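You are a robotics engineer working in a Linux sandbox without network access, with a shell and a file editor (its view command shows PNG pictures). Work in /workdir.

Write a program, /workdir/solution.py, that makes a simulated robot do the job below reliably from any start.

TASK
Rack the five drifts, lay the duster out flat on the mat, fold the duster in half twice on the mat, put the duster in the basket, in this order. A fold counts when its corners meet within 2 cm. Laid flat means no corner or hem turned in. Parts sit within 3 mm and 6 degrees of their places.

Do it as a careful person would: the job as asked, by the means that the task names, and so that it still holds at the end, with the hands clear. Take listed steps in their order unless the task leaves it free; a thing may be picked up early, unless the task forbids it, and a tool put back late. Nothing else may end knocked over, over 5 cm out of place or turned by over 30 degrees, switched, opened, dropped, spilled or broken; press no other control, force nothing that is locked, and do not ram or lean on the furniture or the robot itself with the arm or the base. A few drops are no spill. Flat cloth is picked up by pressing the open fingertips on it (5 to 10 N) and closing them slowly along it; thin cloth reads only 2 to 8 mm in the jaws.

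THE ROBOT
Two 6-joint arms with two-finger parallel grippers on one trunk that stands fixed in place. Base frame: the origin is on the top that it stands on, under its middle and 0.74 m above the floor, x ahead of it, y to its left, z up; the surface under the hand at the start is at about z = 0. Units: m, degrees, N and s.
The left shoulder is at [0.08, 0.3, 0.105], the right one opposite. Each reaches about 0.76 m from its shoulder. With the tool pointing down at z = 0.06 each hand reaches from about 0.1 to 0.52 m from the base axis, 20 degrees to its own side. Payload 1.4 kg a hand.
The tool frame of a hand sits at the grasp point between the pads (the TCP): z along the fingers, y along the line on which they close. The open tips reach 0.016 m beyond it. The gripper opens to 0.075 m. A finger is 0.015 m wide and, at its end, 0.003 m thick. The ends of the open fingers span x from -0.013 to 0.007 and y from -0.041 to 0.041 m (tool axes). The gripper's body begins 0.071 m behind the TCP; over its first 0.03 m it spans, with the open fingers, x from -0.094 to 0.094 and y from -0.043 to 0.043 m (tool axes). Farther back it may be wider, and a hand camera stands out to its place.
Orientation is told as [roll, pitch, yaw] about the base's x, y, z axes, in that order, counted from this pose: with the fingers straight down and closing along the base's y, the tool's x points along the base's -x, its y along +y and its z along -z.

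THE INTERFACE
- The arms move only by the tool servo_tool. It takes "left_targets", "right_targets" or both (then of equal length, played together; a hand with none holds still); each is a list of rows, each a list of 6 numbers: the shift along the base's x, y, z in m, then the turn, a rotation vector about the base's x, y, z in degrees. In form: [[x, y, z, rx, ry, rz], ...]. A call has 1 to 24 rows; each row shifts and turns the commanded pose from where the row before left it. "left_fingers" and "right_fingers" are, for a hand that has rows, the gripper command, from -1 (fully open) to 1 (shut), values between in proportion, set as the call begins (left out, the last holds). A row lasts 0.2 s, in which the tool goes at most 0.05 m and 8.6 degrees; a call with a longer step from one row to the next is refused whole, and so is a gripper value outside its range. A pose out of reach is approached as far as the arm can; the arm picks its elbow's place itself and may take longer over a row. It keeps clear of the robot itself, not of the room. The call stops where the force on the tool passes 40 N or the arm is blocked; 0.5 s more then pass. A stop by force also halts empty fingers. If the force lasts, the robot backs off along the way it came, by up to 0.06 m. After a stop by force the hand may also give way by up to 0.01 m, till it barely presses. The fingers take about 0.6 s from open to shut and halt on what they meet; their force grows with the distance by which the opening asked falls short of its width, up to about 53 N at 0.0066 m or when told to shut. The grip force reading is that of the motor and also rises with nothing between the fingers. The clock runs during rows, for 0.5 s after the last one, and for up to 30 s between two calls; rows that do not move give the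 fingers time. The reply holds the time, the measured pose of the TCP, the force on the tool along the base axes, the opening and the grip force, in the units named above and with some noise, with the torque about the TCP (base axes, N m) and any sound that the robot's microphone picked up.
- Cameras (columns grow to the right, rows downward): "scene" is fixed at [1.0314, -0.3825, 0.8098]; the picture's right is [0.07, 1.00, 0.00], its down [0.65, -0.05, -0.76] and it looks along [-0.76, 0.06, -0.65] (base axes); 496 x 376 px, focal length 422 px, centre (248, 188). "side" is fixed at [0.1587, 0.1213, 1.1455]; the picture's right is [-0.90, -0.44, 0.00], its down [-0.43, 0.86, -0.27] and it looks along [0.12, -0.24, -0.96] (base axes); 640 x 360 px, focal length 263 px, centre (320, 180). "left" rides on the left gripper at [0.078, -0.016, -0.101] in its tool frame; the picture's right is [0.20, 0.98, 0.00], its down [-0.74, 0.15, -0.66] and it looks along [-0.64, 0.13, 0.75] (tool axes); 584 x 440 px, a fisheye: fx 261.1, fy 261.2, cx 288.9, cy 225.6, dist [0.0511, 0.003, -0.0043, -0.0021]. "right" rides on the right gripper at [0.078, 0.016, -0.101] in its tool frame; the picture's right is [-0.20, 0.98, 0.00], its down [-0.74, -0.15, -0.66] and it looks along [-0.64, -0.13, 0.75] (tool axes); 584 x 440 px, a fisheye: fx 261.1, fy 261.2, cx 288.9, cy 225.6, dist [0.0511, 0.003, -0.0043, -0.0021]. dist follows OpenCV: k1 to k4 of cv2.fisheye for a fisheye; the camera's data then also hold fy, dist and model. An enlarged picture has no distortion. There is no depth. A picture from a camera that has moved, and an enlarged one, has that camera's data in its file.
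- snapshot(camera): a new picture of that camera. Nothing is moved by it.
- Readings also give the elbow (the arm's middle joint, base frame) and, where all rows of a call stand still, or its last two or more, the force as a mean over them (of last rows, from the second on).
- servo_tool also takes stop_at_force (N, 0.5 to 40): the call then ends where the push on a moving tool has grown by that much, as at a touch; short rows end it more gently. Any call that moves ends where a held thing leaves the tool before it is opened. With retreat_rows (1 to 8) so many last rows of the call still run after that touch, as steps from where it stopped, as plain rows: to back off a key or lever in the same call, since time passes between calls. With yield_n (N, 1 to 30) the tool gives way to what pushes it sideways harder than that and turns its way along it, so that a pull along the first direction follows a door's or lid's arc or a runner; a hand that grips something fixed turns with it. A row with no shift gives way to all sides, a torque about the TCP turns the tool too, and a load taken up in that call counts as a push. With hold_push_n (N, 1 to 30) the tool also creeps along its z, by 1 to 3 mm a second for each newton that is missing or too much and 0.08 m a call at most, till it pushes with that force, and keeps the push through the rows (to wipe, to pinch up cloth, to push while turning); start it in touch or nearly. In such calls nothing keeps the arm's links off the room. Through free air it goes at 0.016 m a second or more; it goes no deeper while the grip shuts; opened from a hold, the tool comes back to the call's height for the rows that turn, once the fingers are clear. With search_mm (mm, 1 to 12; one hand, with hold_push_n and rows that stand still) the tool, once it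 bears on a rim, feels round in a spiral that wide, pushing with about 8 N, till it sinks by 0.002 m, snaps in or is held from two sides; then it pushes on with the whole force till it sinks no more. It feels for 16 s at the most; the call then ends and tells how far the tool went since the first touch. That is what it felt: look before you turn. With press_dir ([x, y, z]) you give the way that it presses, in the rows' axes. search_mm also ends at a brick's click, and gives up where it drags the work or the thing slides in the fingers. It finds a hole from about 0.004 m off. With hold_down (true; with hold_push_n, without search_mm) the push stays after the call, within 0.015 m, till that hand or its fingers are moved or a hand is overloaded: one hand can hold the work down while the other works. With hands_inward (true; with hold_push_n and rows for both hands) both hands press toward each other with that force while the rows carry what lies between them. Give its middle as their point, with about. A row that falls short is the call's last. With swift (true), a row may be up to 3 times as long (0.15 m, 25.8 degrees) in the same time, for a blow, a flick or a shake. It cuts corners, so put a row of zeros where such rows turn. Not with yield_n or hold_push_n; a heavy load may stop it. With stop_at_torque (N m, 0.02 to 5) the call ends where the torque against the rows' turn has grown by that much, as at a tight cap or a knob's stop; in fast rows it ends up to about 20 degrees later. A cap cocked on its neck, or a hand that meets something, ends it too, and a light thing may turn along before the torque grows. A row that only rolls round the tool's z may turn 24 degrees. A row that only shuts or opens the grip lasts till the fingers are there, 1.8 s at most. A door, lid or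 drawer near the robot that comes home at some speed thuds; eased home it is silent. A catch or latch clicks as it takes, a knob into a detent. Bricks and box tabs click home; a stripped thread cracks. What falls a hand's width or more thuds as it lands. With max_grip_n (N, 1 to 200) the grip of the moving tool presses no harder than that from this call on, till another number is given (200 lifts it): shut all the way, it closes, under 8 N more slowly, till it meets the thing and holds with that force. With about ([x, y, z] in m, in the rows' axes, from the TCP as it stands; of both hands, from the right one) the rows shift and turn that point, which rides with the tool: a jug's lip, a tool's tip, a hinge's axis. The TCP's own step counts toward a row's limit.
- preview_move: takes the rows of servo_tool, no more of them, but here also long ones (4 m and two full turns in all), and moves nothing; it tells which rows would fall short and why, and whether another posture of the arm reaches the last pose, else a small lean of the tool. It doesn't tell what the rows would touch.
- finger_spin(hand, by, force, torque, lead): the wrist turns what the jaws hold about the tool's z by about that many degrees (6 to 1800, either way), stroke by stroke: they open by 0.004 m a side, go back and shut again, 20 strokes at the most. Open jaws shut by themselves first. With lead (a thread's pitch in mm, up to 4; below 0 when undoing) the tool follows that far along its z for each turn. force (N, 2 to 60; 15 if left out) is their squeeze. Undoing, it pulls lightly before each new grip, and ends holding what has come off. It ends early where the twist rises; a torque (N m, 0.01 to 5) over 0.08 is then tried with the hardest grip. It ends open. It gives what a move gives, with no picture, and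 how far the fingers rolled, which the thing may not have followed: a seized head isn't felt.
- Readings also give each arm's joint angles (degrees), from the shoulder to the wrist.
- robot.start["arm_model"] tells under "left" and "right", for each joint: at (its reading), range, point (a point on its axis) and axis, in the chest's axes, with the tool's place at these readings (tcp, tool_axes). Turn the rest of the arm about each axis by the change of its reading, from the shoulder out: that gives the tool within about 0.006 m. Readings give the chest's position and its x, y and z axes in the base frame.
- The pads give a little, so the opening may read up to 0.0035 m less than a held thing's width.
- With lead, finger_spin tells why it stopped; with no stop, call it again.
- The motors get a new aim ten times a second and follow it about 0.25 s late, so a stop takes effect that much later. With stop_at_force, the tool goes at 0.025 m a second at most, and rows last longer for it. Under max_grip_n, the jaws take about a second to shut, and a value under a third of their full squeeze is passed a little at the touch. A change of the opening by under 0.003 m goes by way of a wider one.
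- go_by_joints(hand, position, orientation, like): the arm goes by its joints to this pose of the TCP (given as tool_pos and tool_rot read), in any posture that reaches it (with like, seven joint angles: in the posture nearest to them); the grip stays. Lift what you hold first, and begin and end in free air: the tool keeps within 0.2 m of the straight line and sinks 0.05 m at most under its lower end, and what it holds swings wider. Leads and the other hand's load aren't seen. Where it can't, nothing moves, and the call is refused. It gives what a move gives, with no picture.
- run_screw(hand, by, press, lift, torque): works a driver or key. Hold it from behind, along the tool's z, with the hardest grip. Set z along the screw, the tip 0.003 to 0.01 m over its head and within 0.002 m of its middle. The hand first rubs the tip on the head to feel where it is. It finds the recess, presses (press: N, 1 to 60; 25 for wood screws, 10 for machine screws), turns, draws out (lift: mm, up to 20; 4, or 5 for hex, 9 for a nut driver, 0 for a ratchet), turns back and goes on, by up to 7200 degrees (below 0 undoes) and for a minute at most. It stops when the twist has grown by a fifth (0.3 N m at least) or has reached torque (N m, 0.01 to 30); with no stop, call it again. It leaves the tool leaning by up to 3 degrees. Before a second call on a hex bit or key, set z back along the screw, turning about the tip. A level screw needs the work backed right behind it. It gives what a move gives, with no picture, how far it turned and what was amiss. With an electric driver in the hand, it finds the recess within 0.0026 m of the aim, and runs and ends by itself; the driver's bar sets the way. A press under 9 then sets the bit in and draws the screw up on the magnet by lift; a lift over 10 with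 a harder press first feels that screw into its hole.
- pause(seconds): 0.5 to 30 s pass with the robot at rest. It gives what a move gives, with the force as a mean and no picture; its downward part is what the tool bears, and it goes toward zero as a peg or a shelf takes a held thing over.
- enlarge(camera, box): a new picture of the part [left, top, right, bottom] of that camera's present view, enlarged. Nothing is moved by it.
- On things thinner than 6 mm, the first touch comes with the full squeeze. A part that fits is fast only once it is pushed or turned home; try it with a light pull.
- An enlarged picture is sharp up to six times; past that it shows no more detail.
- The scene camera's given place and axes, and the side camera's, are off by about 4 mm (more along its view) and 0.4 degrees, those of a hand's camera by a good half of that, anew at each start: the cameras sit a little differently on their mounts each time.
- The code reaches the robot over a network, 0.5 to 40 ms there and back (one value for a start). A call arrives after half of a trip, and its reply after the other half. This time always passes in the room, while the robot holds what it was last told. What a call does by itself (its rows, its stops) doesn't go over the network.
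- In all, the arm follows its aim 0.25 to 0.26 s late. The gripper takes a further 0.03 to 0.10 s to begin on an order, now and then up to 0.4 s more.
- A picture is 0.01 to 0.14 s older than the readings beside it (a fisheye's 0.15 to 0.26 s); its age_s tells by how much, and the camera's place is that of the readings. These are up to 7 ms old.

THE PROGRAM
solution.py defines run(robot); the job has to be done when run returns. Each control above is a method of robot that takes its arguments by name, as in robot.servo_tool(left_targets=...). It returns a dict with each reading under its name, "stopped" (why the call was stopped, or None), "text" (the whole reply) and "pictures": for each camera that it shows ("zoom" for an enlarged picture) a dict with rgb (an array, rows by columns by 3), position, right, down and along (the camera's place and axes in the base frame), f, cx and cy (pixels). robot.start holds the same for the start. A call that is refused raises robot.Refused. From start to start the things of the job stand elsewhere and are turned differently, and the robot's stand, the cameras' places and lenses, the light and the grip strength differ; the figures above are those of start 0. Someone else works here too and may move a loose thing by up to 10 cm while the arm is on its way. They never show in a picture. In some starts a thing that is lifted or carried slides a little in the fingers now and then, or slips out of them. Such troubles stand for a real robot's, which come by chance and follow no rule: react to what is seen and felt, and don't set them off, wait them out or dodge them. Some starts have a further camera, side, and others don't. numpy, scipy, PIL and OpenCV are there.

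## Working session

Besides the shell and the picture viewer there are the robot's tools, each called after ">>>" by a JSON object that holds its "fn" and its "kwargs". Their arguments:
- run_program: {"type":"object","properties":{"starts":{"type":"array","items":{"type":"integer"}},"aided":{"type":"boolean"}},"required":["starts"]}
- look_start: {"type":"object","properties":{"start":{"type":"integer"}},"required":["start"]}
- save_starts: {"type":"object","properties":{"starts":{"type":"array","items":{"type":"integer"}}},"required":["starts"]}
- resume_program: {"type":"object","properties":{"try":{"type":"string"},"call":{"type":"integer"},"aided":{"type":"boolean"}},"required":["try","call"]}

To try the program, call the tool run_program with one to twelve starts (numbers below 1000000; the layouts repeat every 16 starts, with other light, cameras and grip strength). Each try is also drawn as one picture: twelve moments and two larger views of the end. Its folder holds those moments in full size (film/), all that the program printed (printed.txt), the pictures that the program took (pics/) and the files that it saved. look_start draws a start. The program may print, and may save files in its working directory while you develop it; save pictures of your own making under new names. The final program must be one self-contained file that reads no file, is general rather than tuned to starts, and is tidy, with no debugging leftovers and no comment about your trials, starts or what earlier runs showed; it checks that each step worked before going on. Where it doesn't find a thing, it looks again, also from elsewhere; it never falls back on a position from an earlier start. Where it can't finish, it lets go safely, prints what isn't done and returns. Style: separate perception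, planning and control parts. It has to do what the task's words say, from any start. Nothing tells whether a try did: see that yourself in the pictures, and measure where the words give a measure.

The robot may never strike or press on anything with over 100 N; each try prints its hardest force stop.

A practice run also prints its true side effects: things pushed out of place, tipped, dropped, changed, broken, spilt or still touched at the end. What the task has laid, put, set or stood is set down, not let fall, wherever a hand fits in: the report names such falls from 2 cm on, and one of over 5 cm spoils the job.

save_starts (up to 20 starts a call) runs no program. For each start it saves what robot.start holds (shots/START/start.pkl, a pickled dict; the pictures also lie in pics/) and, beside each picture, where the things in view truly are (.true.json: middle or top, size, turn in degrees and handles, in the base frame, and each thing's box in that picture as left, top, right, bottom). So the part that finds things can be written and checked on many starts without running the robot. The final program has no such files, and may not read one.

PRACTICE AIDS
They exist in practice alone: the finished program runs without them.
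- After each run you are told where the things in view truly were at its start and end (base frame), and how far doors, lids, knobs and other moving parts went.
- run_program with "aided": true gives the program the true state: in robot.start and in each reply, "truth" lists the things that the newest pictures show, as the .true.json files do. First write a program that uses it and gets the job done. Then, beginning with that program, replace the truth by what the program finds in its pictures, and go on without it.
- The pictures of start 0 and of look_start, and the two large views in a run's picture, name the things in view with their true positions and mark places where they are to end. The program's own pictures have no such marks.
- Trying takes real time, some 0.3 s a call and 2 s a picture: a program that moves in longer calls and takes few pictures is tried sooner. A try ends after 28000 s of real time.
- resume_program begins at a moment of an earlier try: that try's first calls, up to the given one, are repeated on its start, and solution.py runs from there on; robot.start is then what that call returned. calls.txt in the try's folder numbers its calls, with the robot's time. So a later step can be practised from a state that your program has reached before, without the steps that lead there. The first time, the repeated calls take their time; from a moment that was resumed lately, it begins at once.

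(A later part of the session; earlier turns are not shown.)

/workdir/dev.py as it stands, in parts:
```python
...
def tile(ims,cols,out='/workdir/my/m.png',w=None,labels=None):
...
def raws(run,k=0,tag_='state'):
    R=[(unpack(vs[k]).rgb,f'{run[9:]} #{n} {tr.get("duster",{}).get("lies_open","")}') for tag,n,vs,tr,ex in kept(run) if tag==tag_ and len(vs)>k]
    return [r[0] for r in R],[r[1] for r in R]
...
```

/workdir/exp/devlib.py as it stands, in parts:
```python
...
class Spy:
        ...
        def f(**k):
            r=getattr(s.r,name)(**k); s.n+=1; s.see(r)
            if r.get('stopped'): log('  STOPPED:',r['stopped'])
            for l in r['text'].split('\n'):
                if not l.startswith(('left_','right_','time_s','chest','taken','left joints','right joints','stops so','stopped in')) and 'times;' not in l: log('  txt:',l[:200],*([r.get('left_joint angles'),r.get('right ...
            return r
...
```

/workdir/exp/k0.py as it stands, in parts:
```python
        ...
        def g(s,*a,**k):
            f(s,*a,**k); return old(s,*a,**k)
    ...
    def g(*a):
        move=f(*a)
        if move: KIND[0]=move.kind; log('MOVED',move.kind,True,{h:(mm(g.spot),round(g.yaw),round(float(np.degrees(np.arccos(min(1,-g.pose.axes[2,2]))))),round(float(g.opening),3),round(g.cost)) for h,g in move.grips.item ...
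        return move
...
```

>>> {"fn": "run_program", "kwargs": {"starts": [217,218,219,220,221,222,223,224,225,226,227,228], "aided": true}}

```text
start 217: the program ran to its end; ended at 675 s after 444 calls; force stops 0; side effects: none; picture: runs/178_start217/film.png
truly, at the start (base frame, m): red bearing drift middle [0.321, -0.608, 0.025], turned 85.0 degrees; purple bearing drift middle [0.447, -0.515, 0.025], turned -67.0 degrees; blue bearing drift middle [0.366, -0.578, 0.025], turned 33.0 degrees; green bearing drift middle [0.379, -0.647, 0.025], turned 105.0 degrees; orange bearing drift middle [0.342, -0.735, 0.025], turned 169.0 degrees; duster middle [0.233, -0.328, 0.027], its own corners [[0.194, -0.378, 0.004], [0.131, -0.325, 0.004], [0.254, -0.334, 0.063], [0.293, -0.399, 0.008]], 20% lying open; mat top [0.22, -0.3, 0.003], turned 90.0 degrees; cloth basket top [0.21, 0.082, 0.004], turned 98.0 degrees; clipboard middle [-0.105, -0.72, 0.009], turned 176.0 degrees; basket middle [0.21, 0.082, 0.02], turned 98.0 degrees
truly, at the end (base frame, m): red bearing drift middle [0.321, -0.608, 0.025], turned 85.0 degrees; purple bearing drift middle [0.447, -0.515, 0.025], turned -67.0 degrees; blue bearing drift middle [0.357, -0.545, 0.013], turned 15.0 degrees; green bearing drift middle [0.379, -0.647, 0.025], turned 105.0 degrees; orange bearing drift middle [0.342, -0.735, 0.025], turned 169.0 degrees; duster middle [0.288, -0.34, 0.013], its own corners [[0.433, -0.332, 0.009], [0.271, -0.532, 0.001], [0.246, -0.425, 0.033], [0.237, -0.173, 0.043]], 42% lying open; mat top [0.22, -0.3, 0.003], turned 90.0 degrees; cloth basket top [0.21, 0.082, 0.004], turned 98.0 degrees; basket middle [0.21, 0.082, 0.02], turned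 98.0 degrees
Not done time
real 1149 cpu 44

start 218: the program ran to its end; ended at 770 s after 508 calls; force stops 0; side effects: none; picture: runs/178_start218/film.png
truly, at the start (base frame, m): red bearing drift middle [0.448, -0.59, 0.025], turned -13.0 degrees; purple bearing drift middle [0.331, -0.599, 0.025], turned 35.0 degrees; blue bearing drift middle [0.282, -0.725, 0.025], turned -172.0 degrees; green bearing drift middle [0.322, -0.54, 0.025], turned 99.0 degrees; orange bearing drift middle [0.421, -0.654, 0.025], turned 47.0 degrees; duster middle [0.21, -0.313, 0.023], its own corners [[0.149, -0.327, 0.005], [0.118, -0.255, 0.009], [0.226, -0.354, 0.048], [0.298, -0.379, 0.004]], 23% lying open; mat top [0.22, -0.3, 0.003], turned 90.0 degrees; cloth basket top [0.304, 0.116, 0.004], turned 77.0 degrees; basket middle [0.304, 0.116, 0.02], turned 77.0 degrees; clipboard middle [-0.105, -0.72, 0.009], turned 176.0 degrees
truly, at the end (base frame, m): red bearing drift middle [0.448, -0.59, 0.025], turned -13.0 degrees; purple bearing drift middle [0.331, -0.599, 0.025], turned 35.0 degrees; blue bearing drift middle [0.282, -0.725, 0.025], turned -172.0 degrees; green bearing drift middle [0.327, -0.541, 0.025], turned 94.0 degrees; orange bearing drift middle [0.421, -0.654, 0.025], turned 47.0 degrees; duster middle [0.318, -0.191, 0.009], its own corners [[0.372, -0.103, 0.021], [0.382, -0.117, 0.012], [0.394, -0.117, 0.004], [0.394, -0.123, 0.015]], 26% lying open; mat top [0.22, -0.3, 0.003], turned 90.0 degrees; cloth basket top [0.304, 0.116, 0.004], turned 77.0 degrees; basket middle [0.304, 0.116, 0.02], turned 77.0 degrees
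Not done time
real 1309 cpu 57

start 219: the program ran to its end; ended at 672 s after 396 calls; force stops 0; side effects: none; picture: runs/178_start219/film.png
truly, at the start (base frame, m): red bearing drift middle [0.42, -0.56, 0.025], turned -47.0 degrees; purple bearing drift middle [0.298, -0.74, 0.025], turned -6.0 degrees; blue bearing drift middle [0.316, -0.566, 0.025], turned -155.0 degrees; green bearing drift middle [0.371, -0.598, 0.025], turned 57.0 degrees; orange bearing drift middle [0.255, -0.798, 0.025], turned 53.0 degrees; duster middle [0.265, -0.317, 0.025], its own corners [[0.241, -0.38, 0.004], [0.163, -0.333, 0.006], [0.313, -0.314, 0.06], [0.337, -0.383, 0.004]], 21% lying open; mat top [0.22, -0.3, 0.003], turned 90.0 degrees; cloth basket top [0.289, 0.095, 0.004], turned 95.0 degrees; clipboard middle [-0.105, -0.72, 0.009], turned 176.0 degrees; basket middle [0.289, 0.095, 0.02], turned 95.0 degrees
truly, at the end (base frame, m): red bearing drift middle [0.405, -0.536, 0.01], turned 5.0 degrees; purple bearing drift middle [0.298, -0.74, 0.025], turned -6.0 degrees; blue bearing drift middle [0.316, -0.566, 0.025], turned -155.0 degrees; green bearing drift middle [0.371, -0.598, 0.025], turned 57.0 degrees; orange bearing drift middle [0.255, -0.798, 0.025], turned 53.0 degrees; duster middle [0.373, -0.284, 0.011], its own corners [[0.394, -0.484, 0.018], [0.272, -0.263, 0.004], [0.405, -0.069, 0.003], [0.236, -0.306, 0.004]], 41% lying open; mat top [0.22, -0.3, 0.003], turned 90.0 degrees; cloth basket top [0.289, 0.095, 0.004], turned 95.0 degrees; basket middle [0.289, 0.095, 0.02], turned 95.0 degrees
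Not done time
real 1198 cpu 41

start 220: the program ran to its end; ended at 684 s after 445 calls; force stops 0; side effects: none; picture: runs/178_start220/film.png
truly, at the start (base frame, m): red bearing drift middle [0.376, -0.644, 0.025], turned -73.0 degrees; purple bearing drift middle [0.321, -0.573, 0.025], turned -1.0 degrees; blue bearing drift middle [0.424, -0.529, 0.025], turned 56.0 degrees; green bearing drift middle [0.321, -0.679, 0.025], turned -110.0 degrees; orange bearing drift middle [0.365, -0.491, 0.025], turned -39.0 degrees; duster middle [0.256, -0.183, 0.028], its own corners [[0.224, -0.23, 0.004], [0.162, -0.176, 0.007], [0.288, -0.205, 0.061], [0.322, -0.246, 0.004]], 18% lying open; cloth basket top [0.308, 0.207, 0.004], turned 91.0 degrees; basket middle [0.308, 0.207, 0.02], turned 91.0 degrees; clipboard middle [-0.105, -0.62, 0.009], turned 176.0 degrees
truly, at the end (base frame, m): red bearing drift middle [0.376, -0.644, 0.025], turned -73.0 degrees; purple bearing drift middle [0.321, -0.573, 0.025], turned -1.0 degrees; blue bearing drift middle [0.424, -0.529, 0.025], turned 56.0 degrees; green bearing drift middle [0.321, -0.679, 0.025], turned -110.0 degrees; orange bearing drift middle [0.365, -0.491, 0.025], turned -39.0 degrees; duster middle [0.316, -0.188, 0.008], its own corners [[0.384, -0.106, 0.004], [0.386, -0.152, 0.022], [0.376, -0.097, 0.011], [0.383, -0.11, 0.006]], 28% lying open; mat top [0.22, -0.2, 0.003], turned 90.0 degrees; cloth basket top [0.308, 0.207, 0.004], turned 91.0 degrees; basket middle [0.308, 0.207, 0.02], turned 91.0 degrees
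Not done time
real 1164 cpu 50

start 221: the program ran to its end; ended at 665 s after 405 calls; force stops 0; side effects: none; picture: runs/178_start221/film.png
truly, at the start (base frame, m): red bearing drift middle [0.354, -0.624, 0.025], turned 160.0 degrees; purple bearing drift middle [0.26, -0.84, 0.025], turned 168.0 degrees; blue bearing drift middle [0.406, -0.551, 0.025], turned -128.0 degrees; green bearing drift middle [0.391, -0.76, 0.025], turned 11.0 degrees; orange bearing drift middle [0.344, -0.836, 0.025], turned -136.0 degrees; duster middle [0.3, -0.301, 0.023], its own corners [[0.257, -0.351, 0.004], [0.2, -0.288, 0.007], [0.382, -0.311, 0.004], [0.365, -0.356, 0.006]], 21% lying open; mat top [0.22, -0.3, 0.003], turned 90.0 degrees; cloth basket top [0.285, 0.118, 0.004], turned 52.0 degrees; basket middle [0.285, 0.118, 0.02], turned 52.0 degrees
truly, at the end (base frame, m): red bearing drift middle [0.339, -0.592, 0.008], turned -170.0 degrees; purple bearing drift middle [0.26, -0.84, 0.025], turned 168.0 degrees; blue bearing drift middle [0.395, -0.519, 0.014], turned -160.0 degrees; green bearing drift middle [0.391, -0.76, 0.025], turned 11.0 degrees; orange bearing drift middle [0.344, -0.836, 0.025], turned -136.0 degrees; duster middle [0.28, -0.277, 0.005], its own corners [[0.114, -0.137, 0.004], [0.126, -0.426, 0.013], [0.44, -0.429, 0.002], [0.43, -0.114, 0.005]], 95% lying open; mat top [0.22, -0.3, 0.003], turned 90.0 degrees; cloth basket top [0.285, 0.118, 0.004], turned 52.0 degrees; basket middle [0.285, 0.118, 0.02], turned 52.0 degrees; clipboard middle [-0.105, -0.72, 0.009], turned 176.0 degrees
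Not done time
real 1071 cpu 42

start 222: the program ran to its end; ended at 661 s after 452 calls; force stops 0; side effects: none; picture: runs/178_start222/film.png
truly, at the start (base frame, m): red bearing drift middle [0.308, -0.616, 0.025], turned 38.0 degrees; purple bearing drift middle [0.416, -0.674, 0.025], turned -29.0 degrees; blue bearing drift middle [0.393, -0.52, 0.025], turned -152.0 degrees; green bearing drift middle [0.255, -0.71, 0.025], turned 17.0 degrees; orange bearing drift middle [0.345, -0.49, 0.025], turned 84.0 degrees; duster middle [0.292, -0.185, 0.027], its own corners [[0.247, -0.233, 0.004], [0.2, -0.158, 0.004], [0.343, -0.204, 0.055], [0.34, -0.279, 0.004]], 19% lying open; mat top [0.22, -0.2, 0.003], turned 90.0 degrees; cloth basket top [0.302, 0.218, 0.004], turned 92.0 degrees; basket middle [0.302, 0.218, 0.02], turned 92.0 degrees; clipboard middle [-0.105, -0.62, 0.009], turned 176.0 degrees
truly, at the end (base frame, m): red bearing drift middle [0.308, -0.616, 0.025], turned 38.0 degrees; purple bearing drift middle [0.416, -0.674, 0.025], turned -29.0 degrees; blue bearing drift middle [0.393, -0.52, 0.025], turned -152.0 degrees; green bearing drift middle [0.255, -0.71, 0.025], turned 17.0 degrees; orange bearing drift middle [0.345, -0.49, 0.025], turned 84.0 degrees; duster middle [0.4, -0.278, -0.012], its own corners [[0.28, -0.456, 0.001], [0.474, -0.388, -0.113], [0.484, -0.119, -0.08], [0.245, -0.147, 0.004]], 71% lying open; mat top [0.22, -0.2, 0.003], turned 90.0 degrees; cloth basket top [0.302, 0.218, 0.004], turned 92.0 degrees; basket middle [0.302, 0.218, 0.02], turned 92.0 degrees
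Not done time
real 1133 cpu 46

start 223: the program ran to its end; ended at 653 s after 431 calls; force stops 0; side effects: none; picture: runs/178_start223/film.png
truly, at the start (base frame, m): red bearing drift middle [0.397, -0.666, 0.025], turned 101.0 degrees; purple bearing drift middle [0.378, -0.489, 0.025], turned 42.0 degrees; blue bearing drift middle [0.294, -0.614, 0.025], turned -58.0 degrees; green bearing drift middle [0.365, -0.537, 0.025], turned -135.0 degrees; orange bearing drift middle [0.309, -0.472, 0.025], turned -15.0 degrees; duster middle [0.257, -0.18, 0.025], its own corners [[0.209, -0.22, 0.004], [0.164, -0.146, 0.008], [0.278, -0.186, 0.063], [0.264, -0.273, 0.004]], 20% lying open; mat top [0.22, -0.2, 0.003], turned 90.0 degrees; cloth basket top [0.25, 0.217, 0.004], turned 89.0 degrees; basket middle [0.25, 0.217, 0.02], turned 89.0 degrees; clipboard middle [-0.105, -0.62, 0.009], turned 176.0 degrees
truly, at the end (base frame, m): red bearing drift middle [0.397, -0.666, 0.025], turned 101.0 degrees; purple bearing drift middle [0.351, -0.482, 0.01], turned 76.0 degrees; blue bearing drift middle [0.294, -0.614, 0.025], turned -58.0 degrees; green bearing drift middle [0.365, -0.537, 0.025], turned -135.0 degrees; orange bearing drift middle [0.308, -0.472, 0.025], turned -14.0 degrees; duster middle [0.275, 0.232, 0.013], its own corners [[0.338, 0.161, 0.005], [0.324, 0.142, 0.007], [0.337, 0.156, 0.008], [0.339, 0.16, 0.007]], 23% lying open; mat top [0.22, -0.2, 0.003], turned 90.0 degrees; cloth basket top [0.25, 0.217, 0.004], turned 89.0 degrees; basket middle [0.25, 0.217, 0.02], turned 89.0 degrees
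Not done time
real 1140 cpu 39

start 224: the program ran to its end; ended at 797 s after 532 calls; force stops 0; side effects: none; picture: runs/178_start224/film.png
truly, at the start (base frame, m): red bearing drift middle [0.374, -0.584, 0.025], turned 97.0 degrees; purple bearing drift middle [0.332, -0.723, 0.025], turned -88.0 degrees; blue bearing drift middle [0.398, -0.682, 0.025], turned 71.0 degrees; green bearing drift middle [0.266, -0.802, 0.025], turned 97.0 degrees; orange bearing drift middle [0.333, -0.641, 0.025], turned 67.0 degrees; duster middle [0.264, -0.317, 0.024], its own corners [[0.204, -0.342, 0.004], [0.159, -0.279, 0.004], [0.282, -0.331, 0.051], [0.293, -0.395, 0.004]], 20% lying open; mat top [0.22, -0.3, 0.003], turned 90.0 degrees; cloth basket top [0.241, 0.1, 0.004], turned 77.0 degrees; clipboard middle [-0.105, -0.72, 0.009], turned 176.0 degrees; basket middle [0.241, 0.1, 0.02], turned 77.0 degrees
truly, at the end (base frame, m): red bearing drift middle [0.374, -0.584, 0.025], turned 97.0 degrees; purple bearing drift middle [0.332, -0.723, 0.025], turned -88.0 degrees; blue bearing drift middle [0.398, -0.682, 0.025], turned 71.0 degrees; green bearing drift middle [0.266, -0.802, 0.025], turned 97.0 degrees; orange bearing drift middle [0.333, -0.641, 0.025], turned 67.0 degrees; duster middle [0.265, 0.116, 0.011], its own corners [[0.351, 0.058, 0.006], [0.346, 0.054, 0.009], [0.347, 0.055, 0.008], [0.334, 0.039, 0.015]], 25% lying open; mat top [0.22, -0.3, 0.003], turned 90.0 degrees; cloth basket top [0.246, 0.096, 0.004], turned 76.0 degrees; basket middle [0.246, 0.096, 0.02], turned 76.0 degrees
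Not done time
real 1379 cpu 56

start 225: the program ran to its end; ended at 566 s after 375 calls; force stops 0; side effects: none; picture: runs/178_start225/film.png
truly, at the start (base frame, m): red bearing drift middle [0.152, -0.767, 0.025], turned -18.0 degrees; purple bearing drift middle [0.293, -0.684, 0.025], turned -36.0 degrees; blue bearing drift middle [0.386, -0.652, 0.025], turned -118.0 degrees; green bearing drift middle [0.416, -0.795, 0.025], turned 64.0 degrees; orange bearing drift middle [0.275, -0.807, 0.025], turned 154.0 degrees; duster middle [0.312, -0.309, 0.023], its own corners [[0.254, -0.363, 0.004], [0.213, -0.281, 0.007], [0.404, -0.32, 0.004], [0.34, -0.403, 0.004]], 23% lying open; mat top [0.22, -0.3, 0.003], turned 90.0 degrees; cloth basket top [0.254, 0.107, 0.004], turned 85.0 degrees; basket middle [0.254, 0.107, 0.02], turned 85.0 degrees
truly, at the end (base frame, m): red bearing drift middle [0.152, -0.767, 0.025], turned -18.0 degrees; purple bearing drift middle [0.293, -0.684, 0.025], turned -36.0 degrees; blue bearing drift middle [0.386, -0.652, 0.025], turned -118.0 degrees; green bearing drift middle [0.416, -0.795, 0.025], turned 64.0 degrees; orange bearing drift middle [0.275, -0.807, 0.025], turned 154.0 degrees; duster middle [0.253, 0.13, 0.01], its own corners [[0.331, 0.057, 0.012], [0.32, 0.052, 0.009], [0.328, 0.059, 0.005], [0.33, 0.06, 0.006]], 25% lying open; mat top [0.22, -0.3, 0.003], turned 90.0 degrees; cloth basket top [0.254, 0.107, 0.004], turned 85.0 degrees; basket middle [0.254, 0.107, 0.02], turned 85.0 degrees
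Done
real 992 cpu 42

start 226: the program ran to its end; ended at 541 s after 353 calls; force stops 0; side effects: none; picture: runs/178_start226/film.png
truly, at the start (base frame, m): red bearing drift middle [0.355, -0.641, 0.025], turned 169.0 degrees; purple bearing drift middle [0.279, -0.804, 0.025], turned -100.0 degrees; blue bearing drift middle [0.417, -0.64, 0.025], turned -56.0 degrees; green bearing drift middle [0.401, -0.736, 0.025], turned -115.0 degrees; orange bearing drift middle [0.352, -0.593, 0.025], turned -52.0 degrees; duster middle [0.257, -0.333, 0.027], its own corners [[0.227, -0.379, 0.005], [0.162, -0.323, 0.005], [0.284, -0.336, 0.065], [0.33, -0.383, 0.004]], 20% lying open; mat top [0.22, -0.3, 0.003], turned 90.0 degrees; cloth basket top [0.294, 0.088, 0.004], turned 102.0 degrees; basket middle [0.294, 0.088, 0.02], turned 102.0 degrees; clipboard middle [-0.105, -0.72, 0.009], turned 176.0 degrees
truly, at the end (base frame, m): red bearing drift middle [0.355, -0.641, 0.025], turned 169.0 degrees; purple bearing drift middle [0.279, -0.804, 0.025], turned -100.0 degrees; blue bearing drift middle [0.417, -0.64, 0.025], turned -56.0 degrees; green bearing drift middle [0.401, -0.736, 0.025], turned -115.0 degrees; orange bearing drift middle [0.352, -0.593, 0.025], turned -52.0 degrees; duster middle [0.285, 0.108, 0.014], its own corners [[0.361, 0.029, 0.005], [0.36, 0.048, 0.015], [0.358, 0.043, 0.015], [0.348, 0.045, 0.023]], 23% lying open; mat top [0.22, -0.3, 0.003], turned 90.0 degrees; cloth basket top [0.294, 0.088, 0.004], turned 102.0 degrees; basket middle [0.294, 0.088, 0.02], turned 102.0 degrees
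Done
real 1002 cpu 38

start 227: the program ran to its end; ended at 414 s after 273 calls; force stops 0; side effects: none; picture: runs/178_start227/film.png
truly, at the start (base frame, m): red bearing drift middle [0.142, -0.749, 0.025], turned 68.0 degrees; purple bearing drift middle [0.263, -0.545, 0.025], turned 133.0 degrees; blue bearing drift middle [0.328, -0.695, 0.025], turned 106.0 degrees; green bearing drift middle [0.339, -0.584, 0.025], turned 28.0 degrees; orange bearing drift middle [0.39, -0.81, 0.025], turned 121.0 degrees; duster middle [0.247, -0.269, 0.029], its own corners [[0.202, -0.308, 0.004], [0.167, -0.231, 0.004], [0.257, -0.293, 0.075], [0.284, -0.364, 0.004]], 19% lying open; mat top [0.22, -0.3, 0.003], turned 90.0 degrees; cloth basket top [0.209, 0.075, 0.004], turned 82.0 degrees; basket middle [0.209, 0.075, 0.02], turned 82.0 degrees
truly, at the end (base frame, m): red bearing drift middle [0.142, -0.749, 0.025], turned 68.0 degrees; purple bearing drift middle [0.263, -0.545, 0.025], turned 133.0 degrees; blue bearing drift middle [0.328, -0.695, 0.025], turned 106.0 degrees; green bearing drift middle [0.339, -0.584, 0.025], turned 28.0 degrees; orange bearing drift middle [0.39, -0.81, 0.025], turned 121.0 degrees; duster middle [0.213, 0.088, 0.01], its own corners [[0.29, 0.021, 0.005], [0.292, 0.021, 0.011], [0.292, 0.02, 0.013], [0.285, 0.014, 0.014]], 24% lying open; mat top [0.22, -0.3, 0.003], turned 90.0 degrees; cloth basket top [0.209, 0.075, 0.004], turned 82.0 degrees; basket middle [0.209, 0.075, 0.02], turned 82.0 degrees
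Done
real 782 cpu 28

start 228: the program ran to its end; ended at 657 s after 357 calls; force stops 0; side effects: none; picture: runs/178_start228/film.png
truly, at the start (base frame, m): red bearing drift middle [0.337, -0.773, 0.025], turned 100.0 degrees; purple bearing drift middle [0.346, -0.63, 0.025], turned 178.0 degrees; blue bearing drift middle [0.218, -0.753, 0.025], turned -60.0 degrees; green bearing drift middle [0.292, -0.538, 0.025], turned 98.0 degrees; orange bearing drift middle [0.405, -0.636, 0.025], turned 157.0 degrees; duster middle [0.253, -0.253, 0.022], its own corners [[0.199, -0.311, 0.004], [0.143, -0.248, 0.004], [0.315, -0.22, 0.004], [0.318, -0.32, 0.008]], 25% lying open; mat top [0.22, -0.3, 0.003], turned 90.0 degrees; cloth basket top [0.266, 0.083, 0.004], turned 102.0 degrees; clipboard middle [-0.105, -0.72, 0.009], turned 176.0 degrees; basket middle [0.266, 0.083, 0.02], turned 102.0 degrees
truly, at the end (base frame, m): red bearing drift middle [0.337, -0.773, 0.025], turned 100.0 degrees; purple bearing drift middle [0.346, -0.63, 0.025], turned 178.0 degrees; blue bearing drift middle [0.218, -0.753, 0.025], turned -60.0 degrees; green bearing drift middle [0.292, -0.538, 0.025], turned 98.0 degrees; orange bearing drift middle [0.405, -0.636, 0.025], turned 157.0 degrees; duster middle [0.268, -0.272, 0.019], its own corners [[0.222, -0.379, 0.005], [0.348, -0.415, 0.013], [0.246, -0.329, 0.032], [0.229, -0.145, 0.004]], 31% lying open; mat top [0.22, -0.3, 0.003], turned 90.0 degrees; cloth basket top [0.266, 0.083, 0.004], turned 102.0 degrees; basket middle [0.266, 0.083, 0.02], turned 102.0 degrees
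Not done time
real 1181 cpu 26
```

```bash
cd /workdir; ./rs 178
```

```text
== runs/178_start217
tip diagonal edge 
#60 it is not where it was.
diagonal edge hem back back 
#195 flat 0321 B-A [314,-26,-4] D-C [-316,33,0] z [5,1,4,4] max 447
fold 
#227 half 6 0321 B-A [1,-5,1] D-C [2,3,-1] z [6,7,6,5] max 321
#237 laid [5. 3.] B [1,-4,2] C [-2,3,2] D [12,-20,1] D-C [14,-23,-1] max 27
#250 mat gap 27 sb 10 B [0,-4,2] C [-2,3,2] D [14,-19,1] D-C [16,-22,-1] max 27
#260  nudge m [0.8, 18.5] dir 118 0/-1.8/8 2/-1.7/8 5/-1.9/6 9/-2.6/6
#265 mat gap 18 sb 3 B [0,-4,1] C [-7,9,9] D [2,-3,8] D-C [9,-12,-1] max 17
#282 scooped 0.0044 B [2,-3,1] C [-2,10,0] D [6,-9,2] D-C [8,-19,2] max 21
#294 basket gap 30 sb -5 B [0,-5,2] C [0,2,4] D [11,-23,3] D-C [11,-25,-1] max 27
#306  nudge m [0.0, 21.3] dir 116 0/-2.5/8 1/-2.5/8 3/-2.8/6 7/-3.1/6
#311 basket gap 19 sb -7 B [-1,-4,1] C [-1,3,11] D [6,-14,2] D-C [7,-17,-9] max 21
#323  nudge m [0.0, 8.8] dir 116 0/-1.5/8 1/-1.6/8 2/-1.7/7 3/-2.1/8
#328 basket gap 22 sb -6 B [-2,-3,2] C [-1,4,8] D [5,-13,1] D-C [5,-17,-7] max 19
#340  nudge m [0.0, 8.5] dir 116 0/-1.1/9 0/-1.3/8 1/-1.8/8 4/-1.9/7
#345 basket gap 19 sb -2 B [-3,-1,2] C [-4,8,14] D [2,-9,12] D-C [6,-17,-2] max 19
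#345 its corners do not meet.
tip tip tip tip 
#444 Not done time
== runs/178_start218
tip diagonal edge hem back 
#133 flat 2301 B-A [309,2,5] D-C [-315,-3,0] z [4,9,4,4] max 444
fold 
#156 half 10 2301 B-A [25,-14,5] D-C [3,9,0] z [4,9,4,4] max 325
#156 the first fold is not true.
hem 
#186 too little of it lies on the table.
tip tip diagonal edge back 
#319 flat 2301 B-A [312,7,-1] D-C [-311,-6,-6] z [9,8,10,4] max 441
fold 
#342 half 9 2301 B-A [24,-14,7] D-C [0,15,3] z [4,11,11,14] max 326
#342 the first fold is not true.
hem back 
#403 flat 2301 B-A [312,13,-1] D-C [-314,-14,3] z [11,10,1,4] max 443
fold 
#456 half 2 2301 B-A [1,-7,10] D-C [1,2,0] z [4,14,9,9] max 316
#468 laid [  2. -11.] B [1,-6,9] C [-7,0,11] D [8,-30,0] D-C [15,-30,-11] max 35
#480 laid [-5.  2.] B [0,-6,9] C [-10,3,10] D [3,-18,5] D-C [13,-21,-5] max 25
#493 mat gap 27 sb 4 B [0,-6,9] C [-10,3,10] D [3,-18,5] D-C [14,-21,-5] max 25
#503  nudge m [0.0, 19.4] dir 117 0/-2.1/7 3/-2.1/8 6/-2.2/7 15/-2.5/4
#508 mat gap 25 sb 1 B [0,-6,11] C [-21,15,17] D [-12,1,8] D-C [9,-14,-9] max 31
#508 its corners do not meet.
#508 Not done time
== runs/178_start219
tip tip diagonal edge back back hem back hem back diagonal edge 
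#297 too little of it lies on the table.
tip tip tip diagonal 
#396 Not done time
== runs/178_start220
tip tip tip diagonal edge back 
#151 flat 0321 B-A [313,11,-7] D-C [-315,2,14] z [9,2,1,15] max 442
fold 
#185 the fingers missed it.
hem 
#200 it is not where it was.
hem back 
#258 flat 0321 B-A [314,3,-7] D-C [-313,-2,11] z [11,4,4,15] max 446
fold STOP 
#295 half 7 0321 B-A [7,-7,0] D-C [-17,19,1] z [4,4,3,4] max 316
#295 the first fold is not true.
hem back back 
#377 flat 0321 B-A [316,-4,-6] D-C [-305,13,17] z [10,4,1,18] max 444
fold 
#421 half 5 0321 B-A [1,-6,2] D-C [-18,21,0] z [4,6,4,4] max 316
#432 laid [-1.  7.] B [-1,-4,2] C [-8,9,7] D [0,-47,18] D-C [8,-56,11] max 58
#445 mat gap 64 sb 15 B [-1,-4,2] C [-9,8,7] D [8,-45,18] D-C [17,-53,11] max 57
#445 its corners do not meet.
#445 Not done time
== runs/178_start221
tip tip tip diagonal edge back hem back hem back hem back hem back hem back 
#405 Not done time
== runs/178_start222
tip diagonal edge hem back 
#131 flat 2301 B-A [316,-1,0] D-C [-315,9,10] z [4,4,1,11] max 446
fold 
#163 half 3 2301 B-A [6,-4,2] D-C [0,3,-1] z [5,7,5,4] max 319
#174 laid [  9. -13.] B [6,-4,3] C [5,-11,4] D [20,-34,8] D-C [15,-23,4] max 40
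#184 laid [-6.  5.] B [6,-4,3] C [-10,8,3] D [4,-20,14] D-C [14,-29,11] max 34
#195 laid [ 4. -7.] B [6,-4,3] C [3,-1,4] D [15,-26,9] D-C [12,-24,5] max 31
#209 mat gap 29 sb 14 B [5,-3,3] C [3,0,4] D [18,-23,9] D-C [15,-23,5] max 30
#221  nudge m [0.0, 20.9] dir 117 0/-2.2/9 2/-2.2/8 6/-3.0/7 11/-3.6/5
#226 mat gap 11 sb 9 B [6,-4,1] C [1,1,3] D [6,-10,11] D-C [5,-11,8] max 16
#241 the fingers did not take its four layers.
#259 mat gap 22 sb 5 B [10,-3,1] C [9,2,2] D [19,-15,10] D-C [10,-17,8] max 26
#269  nudge m [0.0, 15.7] dir 116 0/-2.0/7 2/-2.0/8 7/-1.9/5 9/-2.4/6
#274 mat gap 11 sb 1 B [11,-7,2] C [6,5,2] D [9,-5,13] D-C [3,-10,11] max 17
#289 the fingers did not take its four layers.
#307 mat gap 17 sb 2 B [9,-4,2] C [4,6,2] D [10,-10,13] D-C [6,-17,11] max 21
#317  nudge m [0.0, 13.7] dir 116 0/-1.9/8 3/-1.8/8 4/-2.0/8 10/-2.3/6
#322 mat gap 15 sb -3 B [9,-5,1] C [4,9,-1] D [0,4,14] D-C [-4,-5,15] max 18
#337 the fingers did not take its four layers.
#355 mat gap 12 sb 2 B [14,-2,0] C [11,10,-1] D [14,0,12] D-C [3,-11,13] max 19
#355 it could not be picked up folded.
tip tip diagonal edge 
#452 Not done time
== runs/178_start223
tip tip tip diagonal edge back back 
#178 flat 0321 B-A [313,0,3] D-C [-317,3,-3] z [8,11,4,1] max 448
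fold 
#201 half 3 0321 B-A [1,-3,11] D-C [-4,2,-12] z [4,15,22,10] max 310
#210 laid [ 4. -2.] B [1,-1,5] C [-3,-8,5] D [12,-24,2] D-C [15,-16,-3] max 27
#224 mat gap 28 sb 9 B [2,-1,5] C [-1,-8,4] D [15,-23,1] D-C [16,-15,-3] max 27
#237  nudge m [1.6, 17.6] dir 117 0/-2.1/9 1/-2.7/10 6/-3.6/8 14/-4.0/4
#242 mat gap 13 sb 3 B [2,-1,4] C [-3,-7,4] D [6,-12,4] D-C [9,-5,0] max 14
#258 the fingers did not take its four layers.
#276 mat gap 22 sb -6 B [1,0,4] C [-2,-7,4] D [13,-18,0] D-C [15,-11,-4] max 22
#288  nudge m [0.0, 13.6] dir 116 0/-2.5/8 2/-2.6/10 5/-3.3/10 10/-3.7/4
#293 mat gap 2 sb -7 B [1,-1,6] C [-5,-2,6] D [1,-5,7] D-C [6,-3,1] max 9
#309 the fingers did not take its four layers.
#327 mat gap 29 sb -7 B [3,-1,4] C [4,-5,5] D [22,-18,1] D-C [19,-13,-4] max 28
#337  nudge m [1.0, 11.9] dir 116 0/-2.1/8 2/-2.1/7 4/-2.3/6 6/-2.6/7
#342 mat gap 19 sb -8 B [3,-2,7] C [2,-4,8] D [15,-10,6] D-C [13,-6,-2] max 19
#361 scooped 0.0048 B [5,-1,5] C [10,-4,5] D [27,-20,0] D-C [16,-16,-5] max 33
#375 basket gap 41 sb -16 B [3,-3,4] C [6,-6,5] D [36,-30,0] D-C [30,-24,-5] max 47
#387  nudge m [0.5, 21.8] dir 117 0/-2.1/9 0/-2.1/8 4/-2.2/7 8/-2.4/5
#393 basket gap 30 sb -16 B [1,-1,2] C [3,-2,3] D [28,-18,0] D-C [25,-16,-3] max 33
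#407  nudge m [0.0, 10.7] dir 116 0/-1.9/9 1/-1.9/8 2/-1.9/6 4/-2.1/6
#413 basket gap 27 sb -13 B [1,0,2] C [3,-1,3] D [25,-14,3] D-C [22,-13,0] max 29
#425  nudge m [0.0, 8.4] dir 115 0/-0.9/10 1/-0.9/7 1/-0.9/6 4/-1.2/5
#431 basket gap 22 sb -11 B [1,1,2] C [5,0,3] D [22,-9,2] D-C [17,-9,-1] max 24
#431 its corners do not meet.
#431 Not done time
== runs/178_start224
tip tip diagonal edge back 
#133 flat 0123 B-A [316,13,2] D-C [-317,-2,2] z [4,6,2,4] max 446
fold 
#158 half 5 0123 B-A [0,-3,1] D-C [3,1,-1] z [6,7,6,5] max 320
#169 laid [ 3. 16.] B [0,-3,1] C [-6,17,4] D [9,-8,-2] D-C [15,-25,-6] max 30
#179 laid [ 0. 10.] B [0,-3,1] C [-7,12,6] D [7,-13,-2] D-C [14,-25,-8] max 30
#188 laid [0. 5.] B [0,-3,1] C [-6,6,4] D [7,-16,-2] D-C [13,-22,-6] max 26
#201 mat gap 27 sb 7 B [0,-3,1] C [-5,6,3] D [9,-16,-2] D-C [14,-21,-5] max 26
#213  nudge m [1.5, 17.4] dir 117 0/-2.1/8 3/-2.1/8 6/-2.4/7 12/-2.8/4
#218 mat gap 19 sb 0 B [-4,2,1] C [-10,13,-2] D [-1,0,6] D-C [9,-13,8] max 18
#230  nudge m [2.7, 8.4] dir 117 0/-1.2/7 2/-1.8/10 8/-2.4/6 11/-2.7/5
#235 mat gap 17 sb 0 B [-3,2,1] C [-10,16,-2] D [-3,3,5] D-C [7,-13,7] max 19
#235 its halves do not lie on each other.
tip tip diagonal edge hem back 
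#391 flat 2103 B-A [315,2,-3] D-C [-317,1,8] z [4,1,4,12] max 445
fold 
#414 half 3 2103 B-A [6,-8,-1] D-C [2,3,-4] z [5,4,8,4] max 321
#423 laid [ 5. -3.] B [6,-6,0] C [-1,1,6] D [12,-23,12] D-C [13,-24,6] max 29
#437 mat gap 30 sb 10 B [6,-6,-1] C [-1,1,5] D [13,-22,11] D-C [14,-23,6] max 28
#447  nudge m [0.0, 21.0] dir 117 0/-2.2/7 2/-2.2/8 7/-2.0/8 12/-2.6/7
#452 mat gap 2 sb 2 B [6,-5,0] C [-5,3,-1] D [1,-7,22] D-C [6,-10,23] max 26
#467 scooped 0.0048 B [6,-6,1] C [-5,6,0] D [7,-12,13] D-C [12,-19,13] max 26
#480 basket gap 25 sb -12 B [0,0,2] C [-6,9,1] D [5,-13,14] D-C [11,-21,13] max 27
#492  nudge m [0.0, 17.5] dir 117 0/-2.5/9 0/-2.5/7 3/-2.7/5 4/-3.0/4
#497 basket gap 26 sb -12 B [2,-1,1] C [-8,8,-4] D [5,-11,12] D-C [13,-19,16] max 28
#509  nudge m [0.0, 13.6] dir 116 0/-1.7/8 0/-1.7/8 1/-2.1/8 4/-2.2/5
#514 basket gap 19 sb -1 B [0,-1,1] C [-7,5,-5] D [14,-11,3] D-C [20,-17,8] max 28
#527  nudge m [0.0, 19.7] dir 116 0/-0.4/9 0/-0.5/6 1/-1.1/6 6/-1.2/5
#532 basket gap 27 sb -1 B [1,-1,1] C [-3,4,-2] D [16,-13,7] D-C [19,-17,9] max 27
#532 its corners do not meet.
#532 Not done time
== runs/178_start225
tip diagonal edge hem back 
#135 flat 2301 B-A [315,21,0] D-C [-317,-16,3] z [4,4,1,4] max 446
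fold 
#164 half 7 2301 B-A [14,-11,0] D-C [2,10,1] z [4,4,5,6] max 327
#164 the first fold is not true.
hem back 
#226 flat 2301 B-A [313,13,-2] D-C [-314,-10,2] z [6,4,2,4] max 446
fold 
#256 half 2 2301 B-A [1,-3,4] D-C [-2,2,-1] z [4,8,10,9] max 318
#268 laid [ 6. -1.] B [2,-3,1] C [-2,-1,13] D [7,-17,0] D-C [9,-15,-13] max 22
#283 mat gap 25 sb 18 B [2,-3,1] C [-1,0,10] D [12,-15,0] D-C [13,-15,-10] max 23
#293  nudge m [0.0, 15.8] dir 117 0/-1.9/7 3/-1.9/8 6/-2.2/8 13/-2.5/4
#298 mat gap 6 sb 9 B [2,-4,1] C [-1,3,7] D [3,0,5] D-C [4,-3,-2] max 10
#313 the fingers did not take its four layers.
#331 mat gap 15 sb 6 B [2,-4,1] C [4,2,8] D [13,-6,3] D-C [9,-8,-5] max 14
#342  nudge m [0.0, 6.1] dir 116 0/-1.9/9 1/-2.6/8 5/-3.1/8 10/-3.3/5
#347 mat gap 2 sb 3 B [2,-4,1] C [4,3,6] D [8,1,5] D-C [4,-3,-1] max 9
#363 scooped 0.0038 B [7,-5,0] C [14,0,6] D [20,-12,1] D-C [6,-12,-5] max 23
#375 basket gap 12 sb 1 B [-1,2,1] C [2,3,7] D [8,-7,4] D-C [6,-11,-3] max 13
Done 
== runs/178_start226
tip tip diagonal edge back hem back hem back 
#229 flat 0123 B-A [310,-2,5] D-C [-315,1,1] z [9,14,6,7] max 442
fold 
#253 half 6 0123 B-A [-4,-8,13] D-C [3,2,-12] z [4,17,16,4] max 316
#263 laid [ 4. -2.] B [-6,-6,13] C [1,-18,2] D [10,-28,22] D-C [10,-10,20] max 37
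#276 mat gap 32 sb 11 B [-3,-2,9] C [4,-11,5] D [11,-26,18] D-C [7,-15,13] max 34
#288  nudge m [1.5, 16.3] dir 117 0/-2.3/9 1/-2.5/11 6/-2.8/8 11/-2.9/5
#293 mat gap 6 sb 3 B [-2,-2,8] C [1,-6,8] D [2,-10,17] D-C [1,-4,9] max 20
#308 the fingers did not take its four layers.
#326 mat gap 12 sb -4 B [-2,-3,9] C [5,-7,7] D [4,-15,17] D-C [-1,-8,10] max 23
#341 scooped 0.004 B [-5,-5,9] C [0,-9,8] D [-4,-16,17] D-C [-4,-7,9] max 24
#353 basket gap 13 sb -24 B [-19,-1,10] C [-14,-3,10] D [-16,-13,18] D-C [-2,-10,8] max 27
Done 
== runs/178_start227
tip tip diagonal edge hem back 
#155 flat 0123 B-A [312,-3,9] D-C [-318,0,4] z [6,15,4,8] max 446
fold 
#186 half 3 0123 B-A [-4,-4,15] D-C [0,-3,-2] z [4,19,6,4] max 319
#197 laid [ 6. -1.] B [-4,0,6] C [-1,-1,8] D [12,-18,9] D-C [13,-17,1] max 24
#212 mat gap 23 sb 9 B [-3,0,5] C [-1,-1,7] D [13,-17,9] D-C [14,-16,2] max 24
#222  nudge m [1.7, 14.1] dir 117 0/-2.1/9 2/-2.1/9 7/-2.3/6 11/-2.5/5
#227 mat gap 7 sb 3 B [-3,1,6] C [-1,1,8] D [3,-3,12] D-C [4,-4,4] max 13
#244 scooped 0.0046 B [-1,1,6] C [2,1,8] D [7,-8,14] D-C [5,-9,6] max 18
#256 basket gap 15 sb -5 B [0,1,6] C [2,1,8] D [9,-10,14] D-C [7,-11,6] max 19
#268  nudge m [0.9, 6.1] dir 117 0/-2.4/10 1/-2.4/9 3/-2.9/8 7/-3.2/6
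#273 basket gap 13 sb -4 B [0,2,6] C [1,2,8] D [7,-5,9] D-C [6,-7,1] max 12
Done 
== runs/178_start228
tip tip tip tip tip tip tip tip tip tip tip tip tip tip tip 
#357 Not done time
```

```bash
cd /workdir; for s in 217 222 223 224 225 226 227; do echo $s; grep -B4 "four layers\|REL scooped" runs/178_start$s/log.txt | grep "press\|down\|shut\|STOP" | sed "s/{'right': //" | tr '\n' ' ' | sed 's/\(shut [^}]*}\)/\1\n/g' | cut -c1-230; done; grep "MOVED\|shut\|area" runs/178_start228/log.txt | cut -c1-130 | head -24; python3 - <<'E'
from dev import *
a,b=raws('178_start228'); c,d=raws('178_start221'); e,f=raws('178_start223',0,'over_right'); g,h=raws('178_start223',0,'over_left'); i,j=raws('178_start226',0,'over_left')
tile(a[:12]+c[6::2][:6]+e[1:5]+g[:1]+i[:1],6,w=300,labels=b[:12]+d[6::2][:6]+f[1:5]+h[:1]+j[:1])
E
```

```text
217
[408s #274]   press ([248.6, -184.1, 6.1], 8.9, -2.5)} [412s #278]   down ([278.3, -187.0, 5.9], -4.4)} [414s #279]   press ([278.4, -186.9, 5.8], 9.4, -4.4)} [421s #281]   shut (0.0044, 17.6)}
 
222
[332s #234]   press ([245.6, -178.5, 1.9], 9.3, -2.5)} [335s #238]   down ([270.8, -181.2, 2.1], -3.1)} [337s #239]   press ([272.2, -181.3, 1.7], 9.0, -3.2)} [341s #241]   shut (0.0066, 32.9)}
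 [395s #282]   press ([252.1, -171.9, 1.3], 11.3, -2.5)} [399s #286]   down ([281.0, -175.2, 1.2], -4.7)} [401s #287]   press ([281.0, -175.2, 1.0], 10.1, -4.7)} [404s #289]   shut (0.0063, 47.3)}
 [458s #330]   press ([249.9, -170.3, 1.0], 10.0, -2.3)} [462s #334]   down ([273.0, -171.7, 1.3], -2.5)} [464s #335]   press ([273.1, -171.7, 1.2], 10.0, -2.4)} [467s #337]   shut (0.0073, 54.3)}
 
223
[408s #251]   press ([254.3, -183.6, 4.8], 10.2, -2.5)} [413s #255]   down ([282.0, -186.4, 4.5], -4.7)} [415s #256]   press ([287.4, -186.4, 4.6], 4.4, -5.4)} [419s #258]   shut (0.0074, 35.7)}
 [476s #302]   press ([254.2, -190.4, 4.8], 9.8, -2.6)} [481s #306]   down ([282.9, -192.1, 4.3], -3.9)} [483s #307]   press ([286.6, -192.1, 4.3], 7.4, -4.5)} [487s #309]   shut (0.007, 31.8)}
 [542s #351]   press ([262.4, -178.6, 5.0], 12.1, -3.3)} [546s #355]   down ([286.1, -182.9, 4.2], -4.7)} [548s #356]   press ([291.0, -183.6, 4.4], 9.8, -5.3)} [557s #360]   shut (0.0048, 51.7)}
 
224
[698s #459]   press ([254.7, -184.1, 3.5], 9.3, -2.4)} [703s #463]   down ([278.6, -184.8, 3.5], -2.9)} [704s #464]   press ([278.6, -184.7, 3.5], 8.0, -2.9)} [708s #466]   shut (0.0048, 53.6)}
 
225
[472s #306]   press ([264.9, -176.3, 2.5], 10.1, -2.6)} [477s #310]   down ([290.6, -180.9, 2.4], -3.9)} [478s #311]   press ([290.6, -180.9, 2.4], 8.4, -3.9)} [482s #313]   shut (0.0074, 50.9)}
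 [536s #355]   press ([274.1, -175.8, 2.1], 8.6, -2.4)} [541s #359]   down ([301.5, -181.3, 1.6], -4.0)} [543s #360]   press ([306.6, -182.0, 1.8], 9.5, -5.0)} [547s #362]   shut (0.0038, 53.1)}
 
226
[471s #301]   press ([257.4, -183.4, 3.6], 10.8, -2.8)} [475s #305]   down ([283.4, -185.8, 3.5], -4.6)} [476s #306]   press ([284.6, -186.1, 3.2], 8.9, -4.7)} [480s #308]   shut (0.0065, 31.7)}
 [513s #333]   press ([271.2, -180.8, 3.2], 10.7, -2.6)} [517s #337]   down ([293.5, -182.4, 3.2], -3.9)} [519s #338]   press ([293.5, -182.4, 3.2], 8.6, -3.9)} [522s #340]   shut (0.004, 54.4)}
 
227
[362s #236]   press ([271.0, -182.1, 6.7], 9.1, -2.5)} [366s #240]   down ([295.4, -183.4, 6.6], -3.8)} [368s #241]   press ([299.1, -183.1, 6.4], 8.0, -4.2)} [372s #243]   shut (0.0046, 58.0)}
 
[10s #9]   area 0.15 [137.7, 150.4] 01:84 open 0.25 [([228.0, -295.8], 0.38), ([312.0, -300.3], 0.24), ([349.5, -267.3], 0.26), ([
[10s #11] MOVED tip True {'right': ([302.3, -280.6], -244, 0, 0.055, 11)}
[33s #20]   shut {'right': (0.0028, 58.5)}
[56s #32]   area 0.18 [123.0, 262.3] 02:37 12:99 open 0.32 [([243.0, -307.8], 0.32), ([378.0, -342.3], 0.21), ([226.5, -127.8], 0.
[56s #34] MOVED tip True {'right': ([366.4, -322.4], -250, 0, 0.057, 22)}
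[75s #43]   shut {'right': (0.0022, 58.9)}
[96s #54]   area 0.18 [110.5, 290.8] 02:22 open 0.34 [([237.0, -322.8], 0.32), ([352.5, -367.8], 0.27), ([211.5, -108.3], 0.12)]
[96s #56] MOVED tip True {'right': ([338.0, -348.6], -253, 0, 0.059, 33)}
[124s #68]   shut {'right': (0.004, 8.5)}
[145s #79]   area 0.19 [89.6, 298.9] 02:60 open 0.36 [([246.0, -264.3], 0.37), ([309.0, -375.3], 0.28), ([354.0, -307.8], 0.36), (
[145s #81] MOVED tip True {'right': ([305.9, -353.5], -262, 0, 0.055, 11)}
[171s #93]   shut {'right': (0.0022, 6.8)}
[194s #105]   area 0.17 [99.8, 261.8] 02:76 23:65 open 0.35 [([306.0, -400.8], 0.37), ([373.5, -426.3], 0.28), ([402.0, -367.8], 0
[194s #107] MOVED tip True {'right': ([365.5, -404.7], -260, 5, 0.057, 26)}
[220s #119]   shut {'right': (0.0025, 21.5)}
[242s #130]   area 0.13 [92.4, 240.5] 03:71 open 0.29 [([265.5, -300.3], 0.32), ([366.0, -364.8], 0.29), ([411.0, -334.8], 0.27), 
[242s #132] MOVED tip True {'right': ([389.2, -331.5], -9, 0, 0.055, 54)}
[260s #142]   shut {'right': (0.0031, 58.7)}
[279s #152]   area 0.13 [89.8, 208.2] 01:70 02:88 open 0.26 [([201.0, -259.8], 0.46), ([225.0, -316.8], 0.3), ([294.0, -276.3], 0.
[279s #154] MOVED tip True {'right': ([233.1, -296.3], 68, 0, 0.055, 7)}
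[300s #165]   shut {'right': (0.0037, 59.3)}
[324s #176]   area 0.25 [112.8, 270.0] 01:38 open 0.45 [([312.0, -376.8], 0.26), ([373.5, -328.8], 0.3), ([217.5, -112.8], 0.29), 
[324s #178] MOVED tip True {'right': ([313.0, -354.8], 87, 0, 0.055, 10)}
[345s #189]   shut {'right': (0.0022, 42.4)}
```

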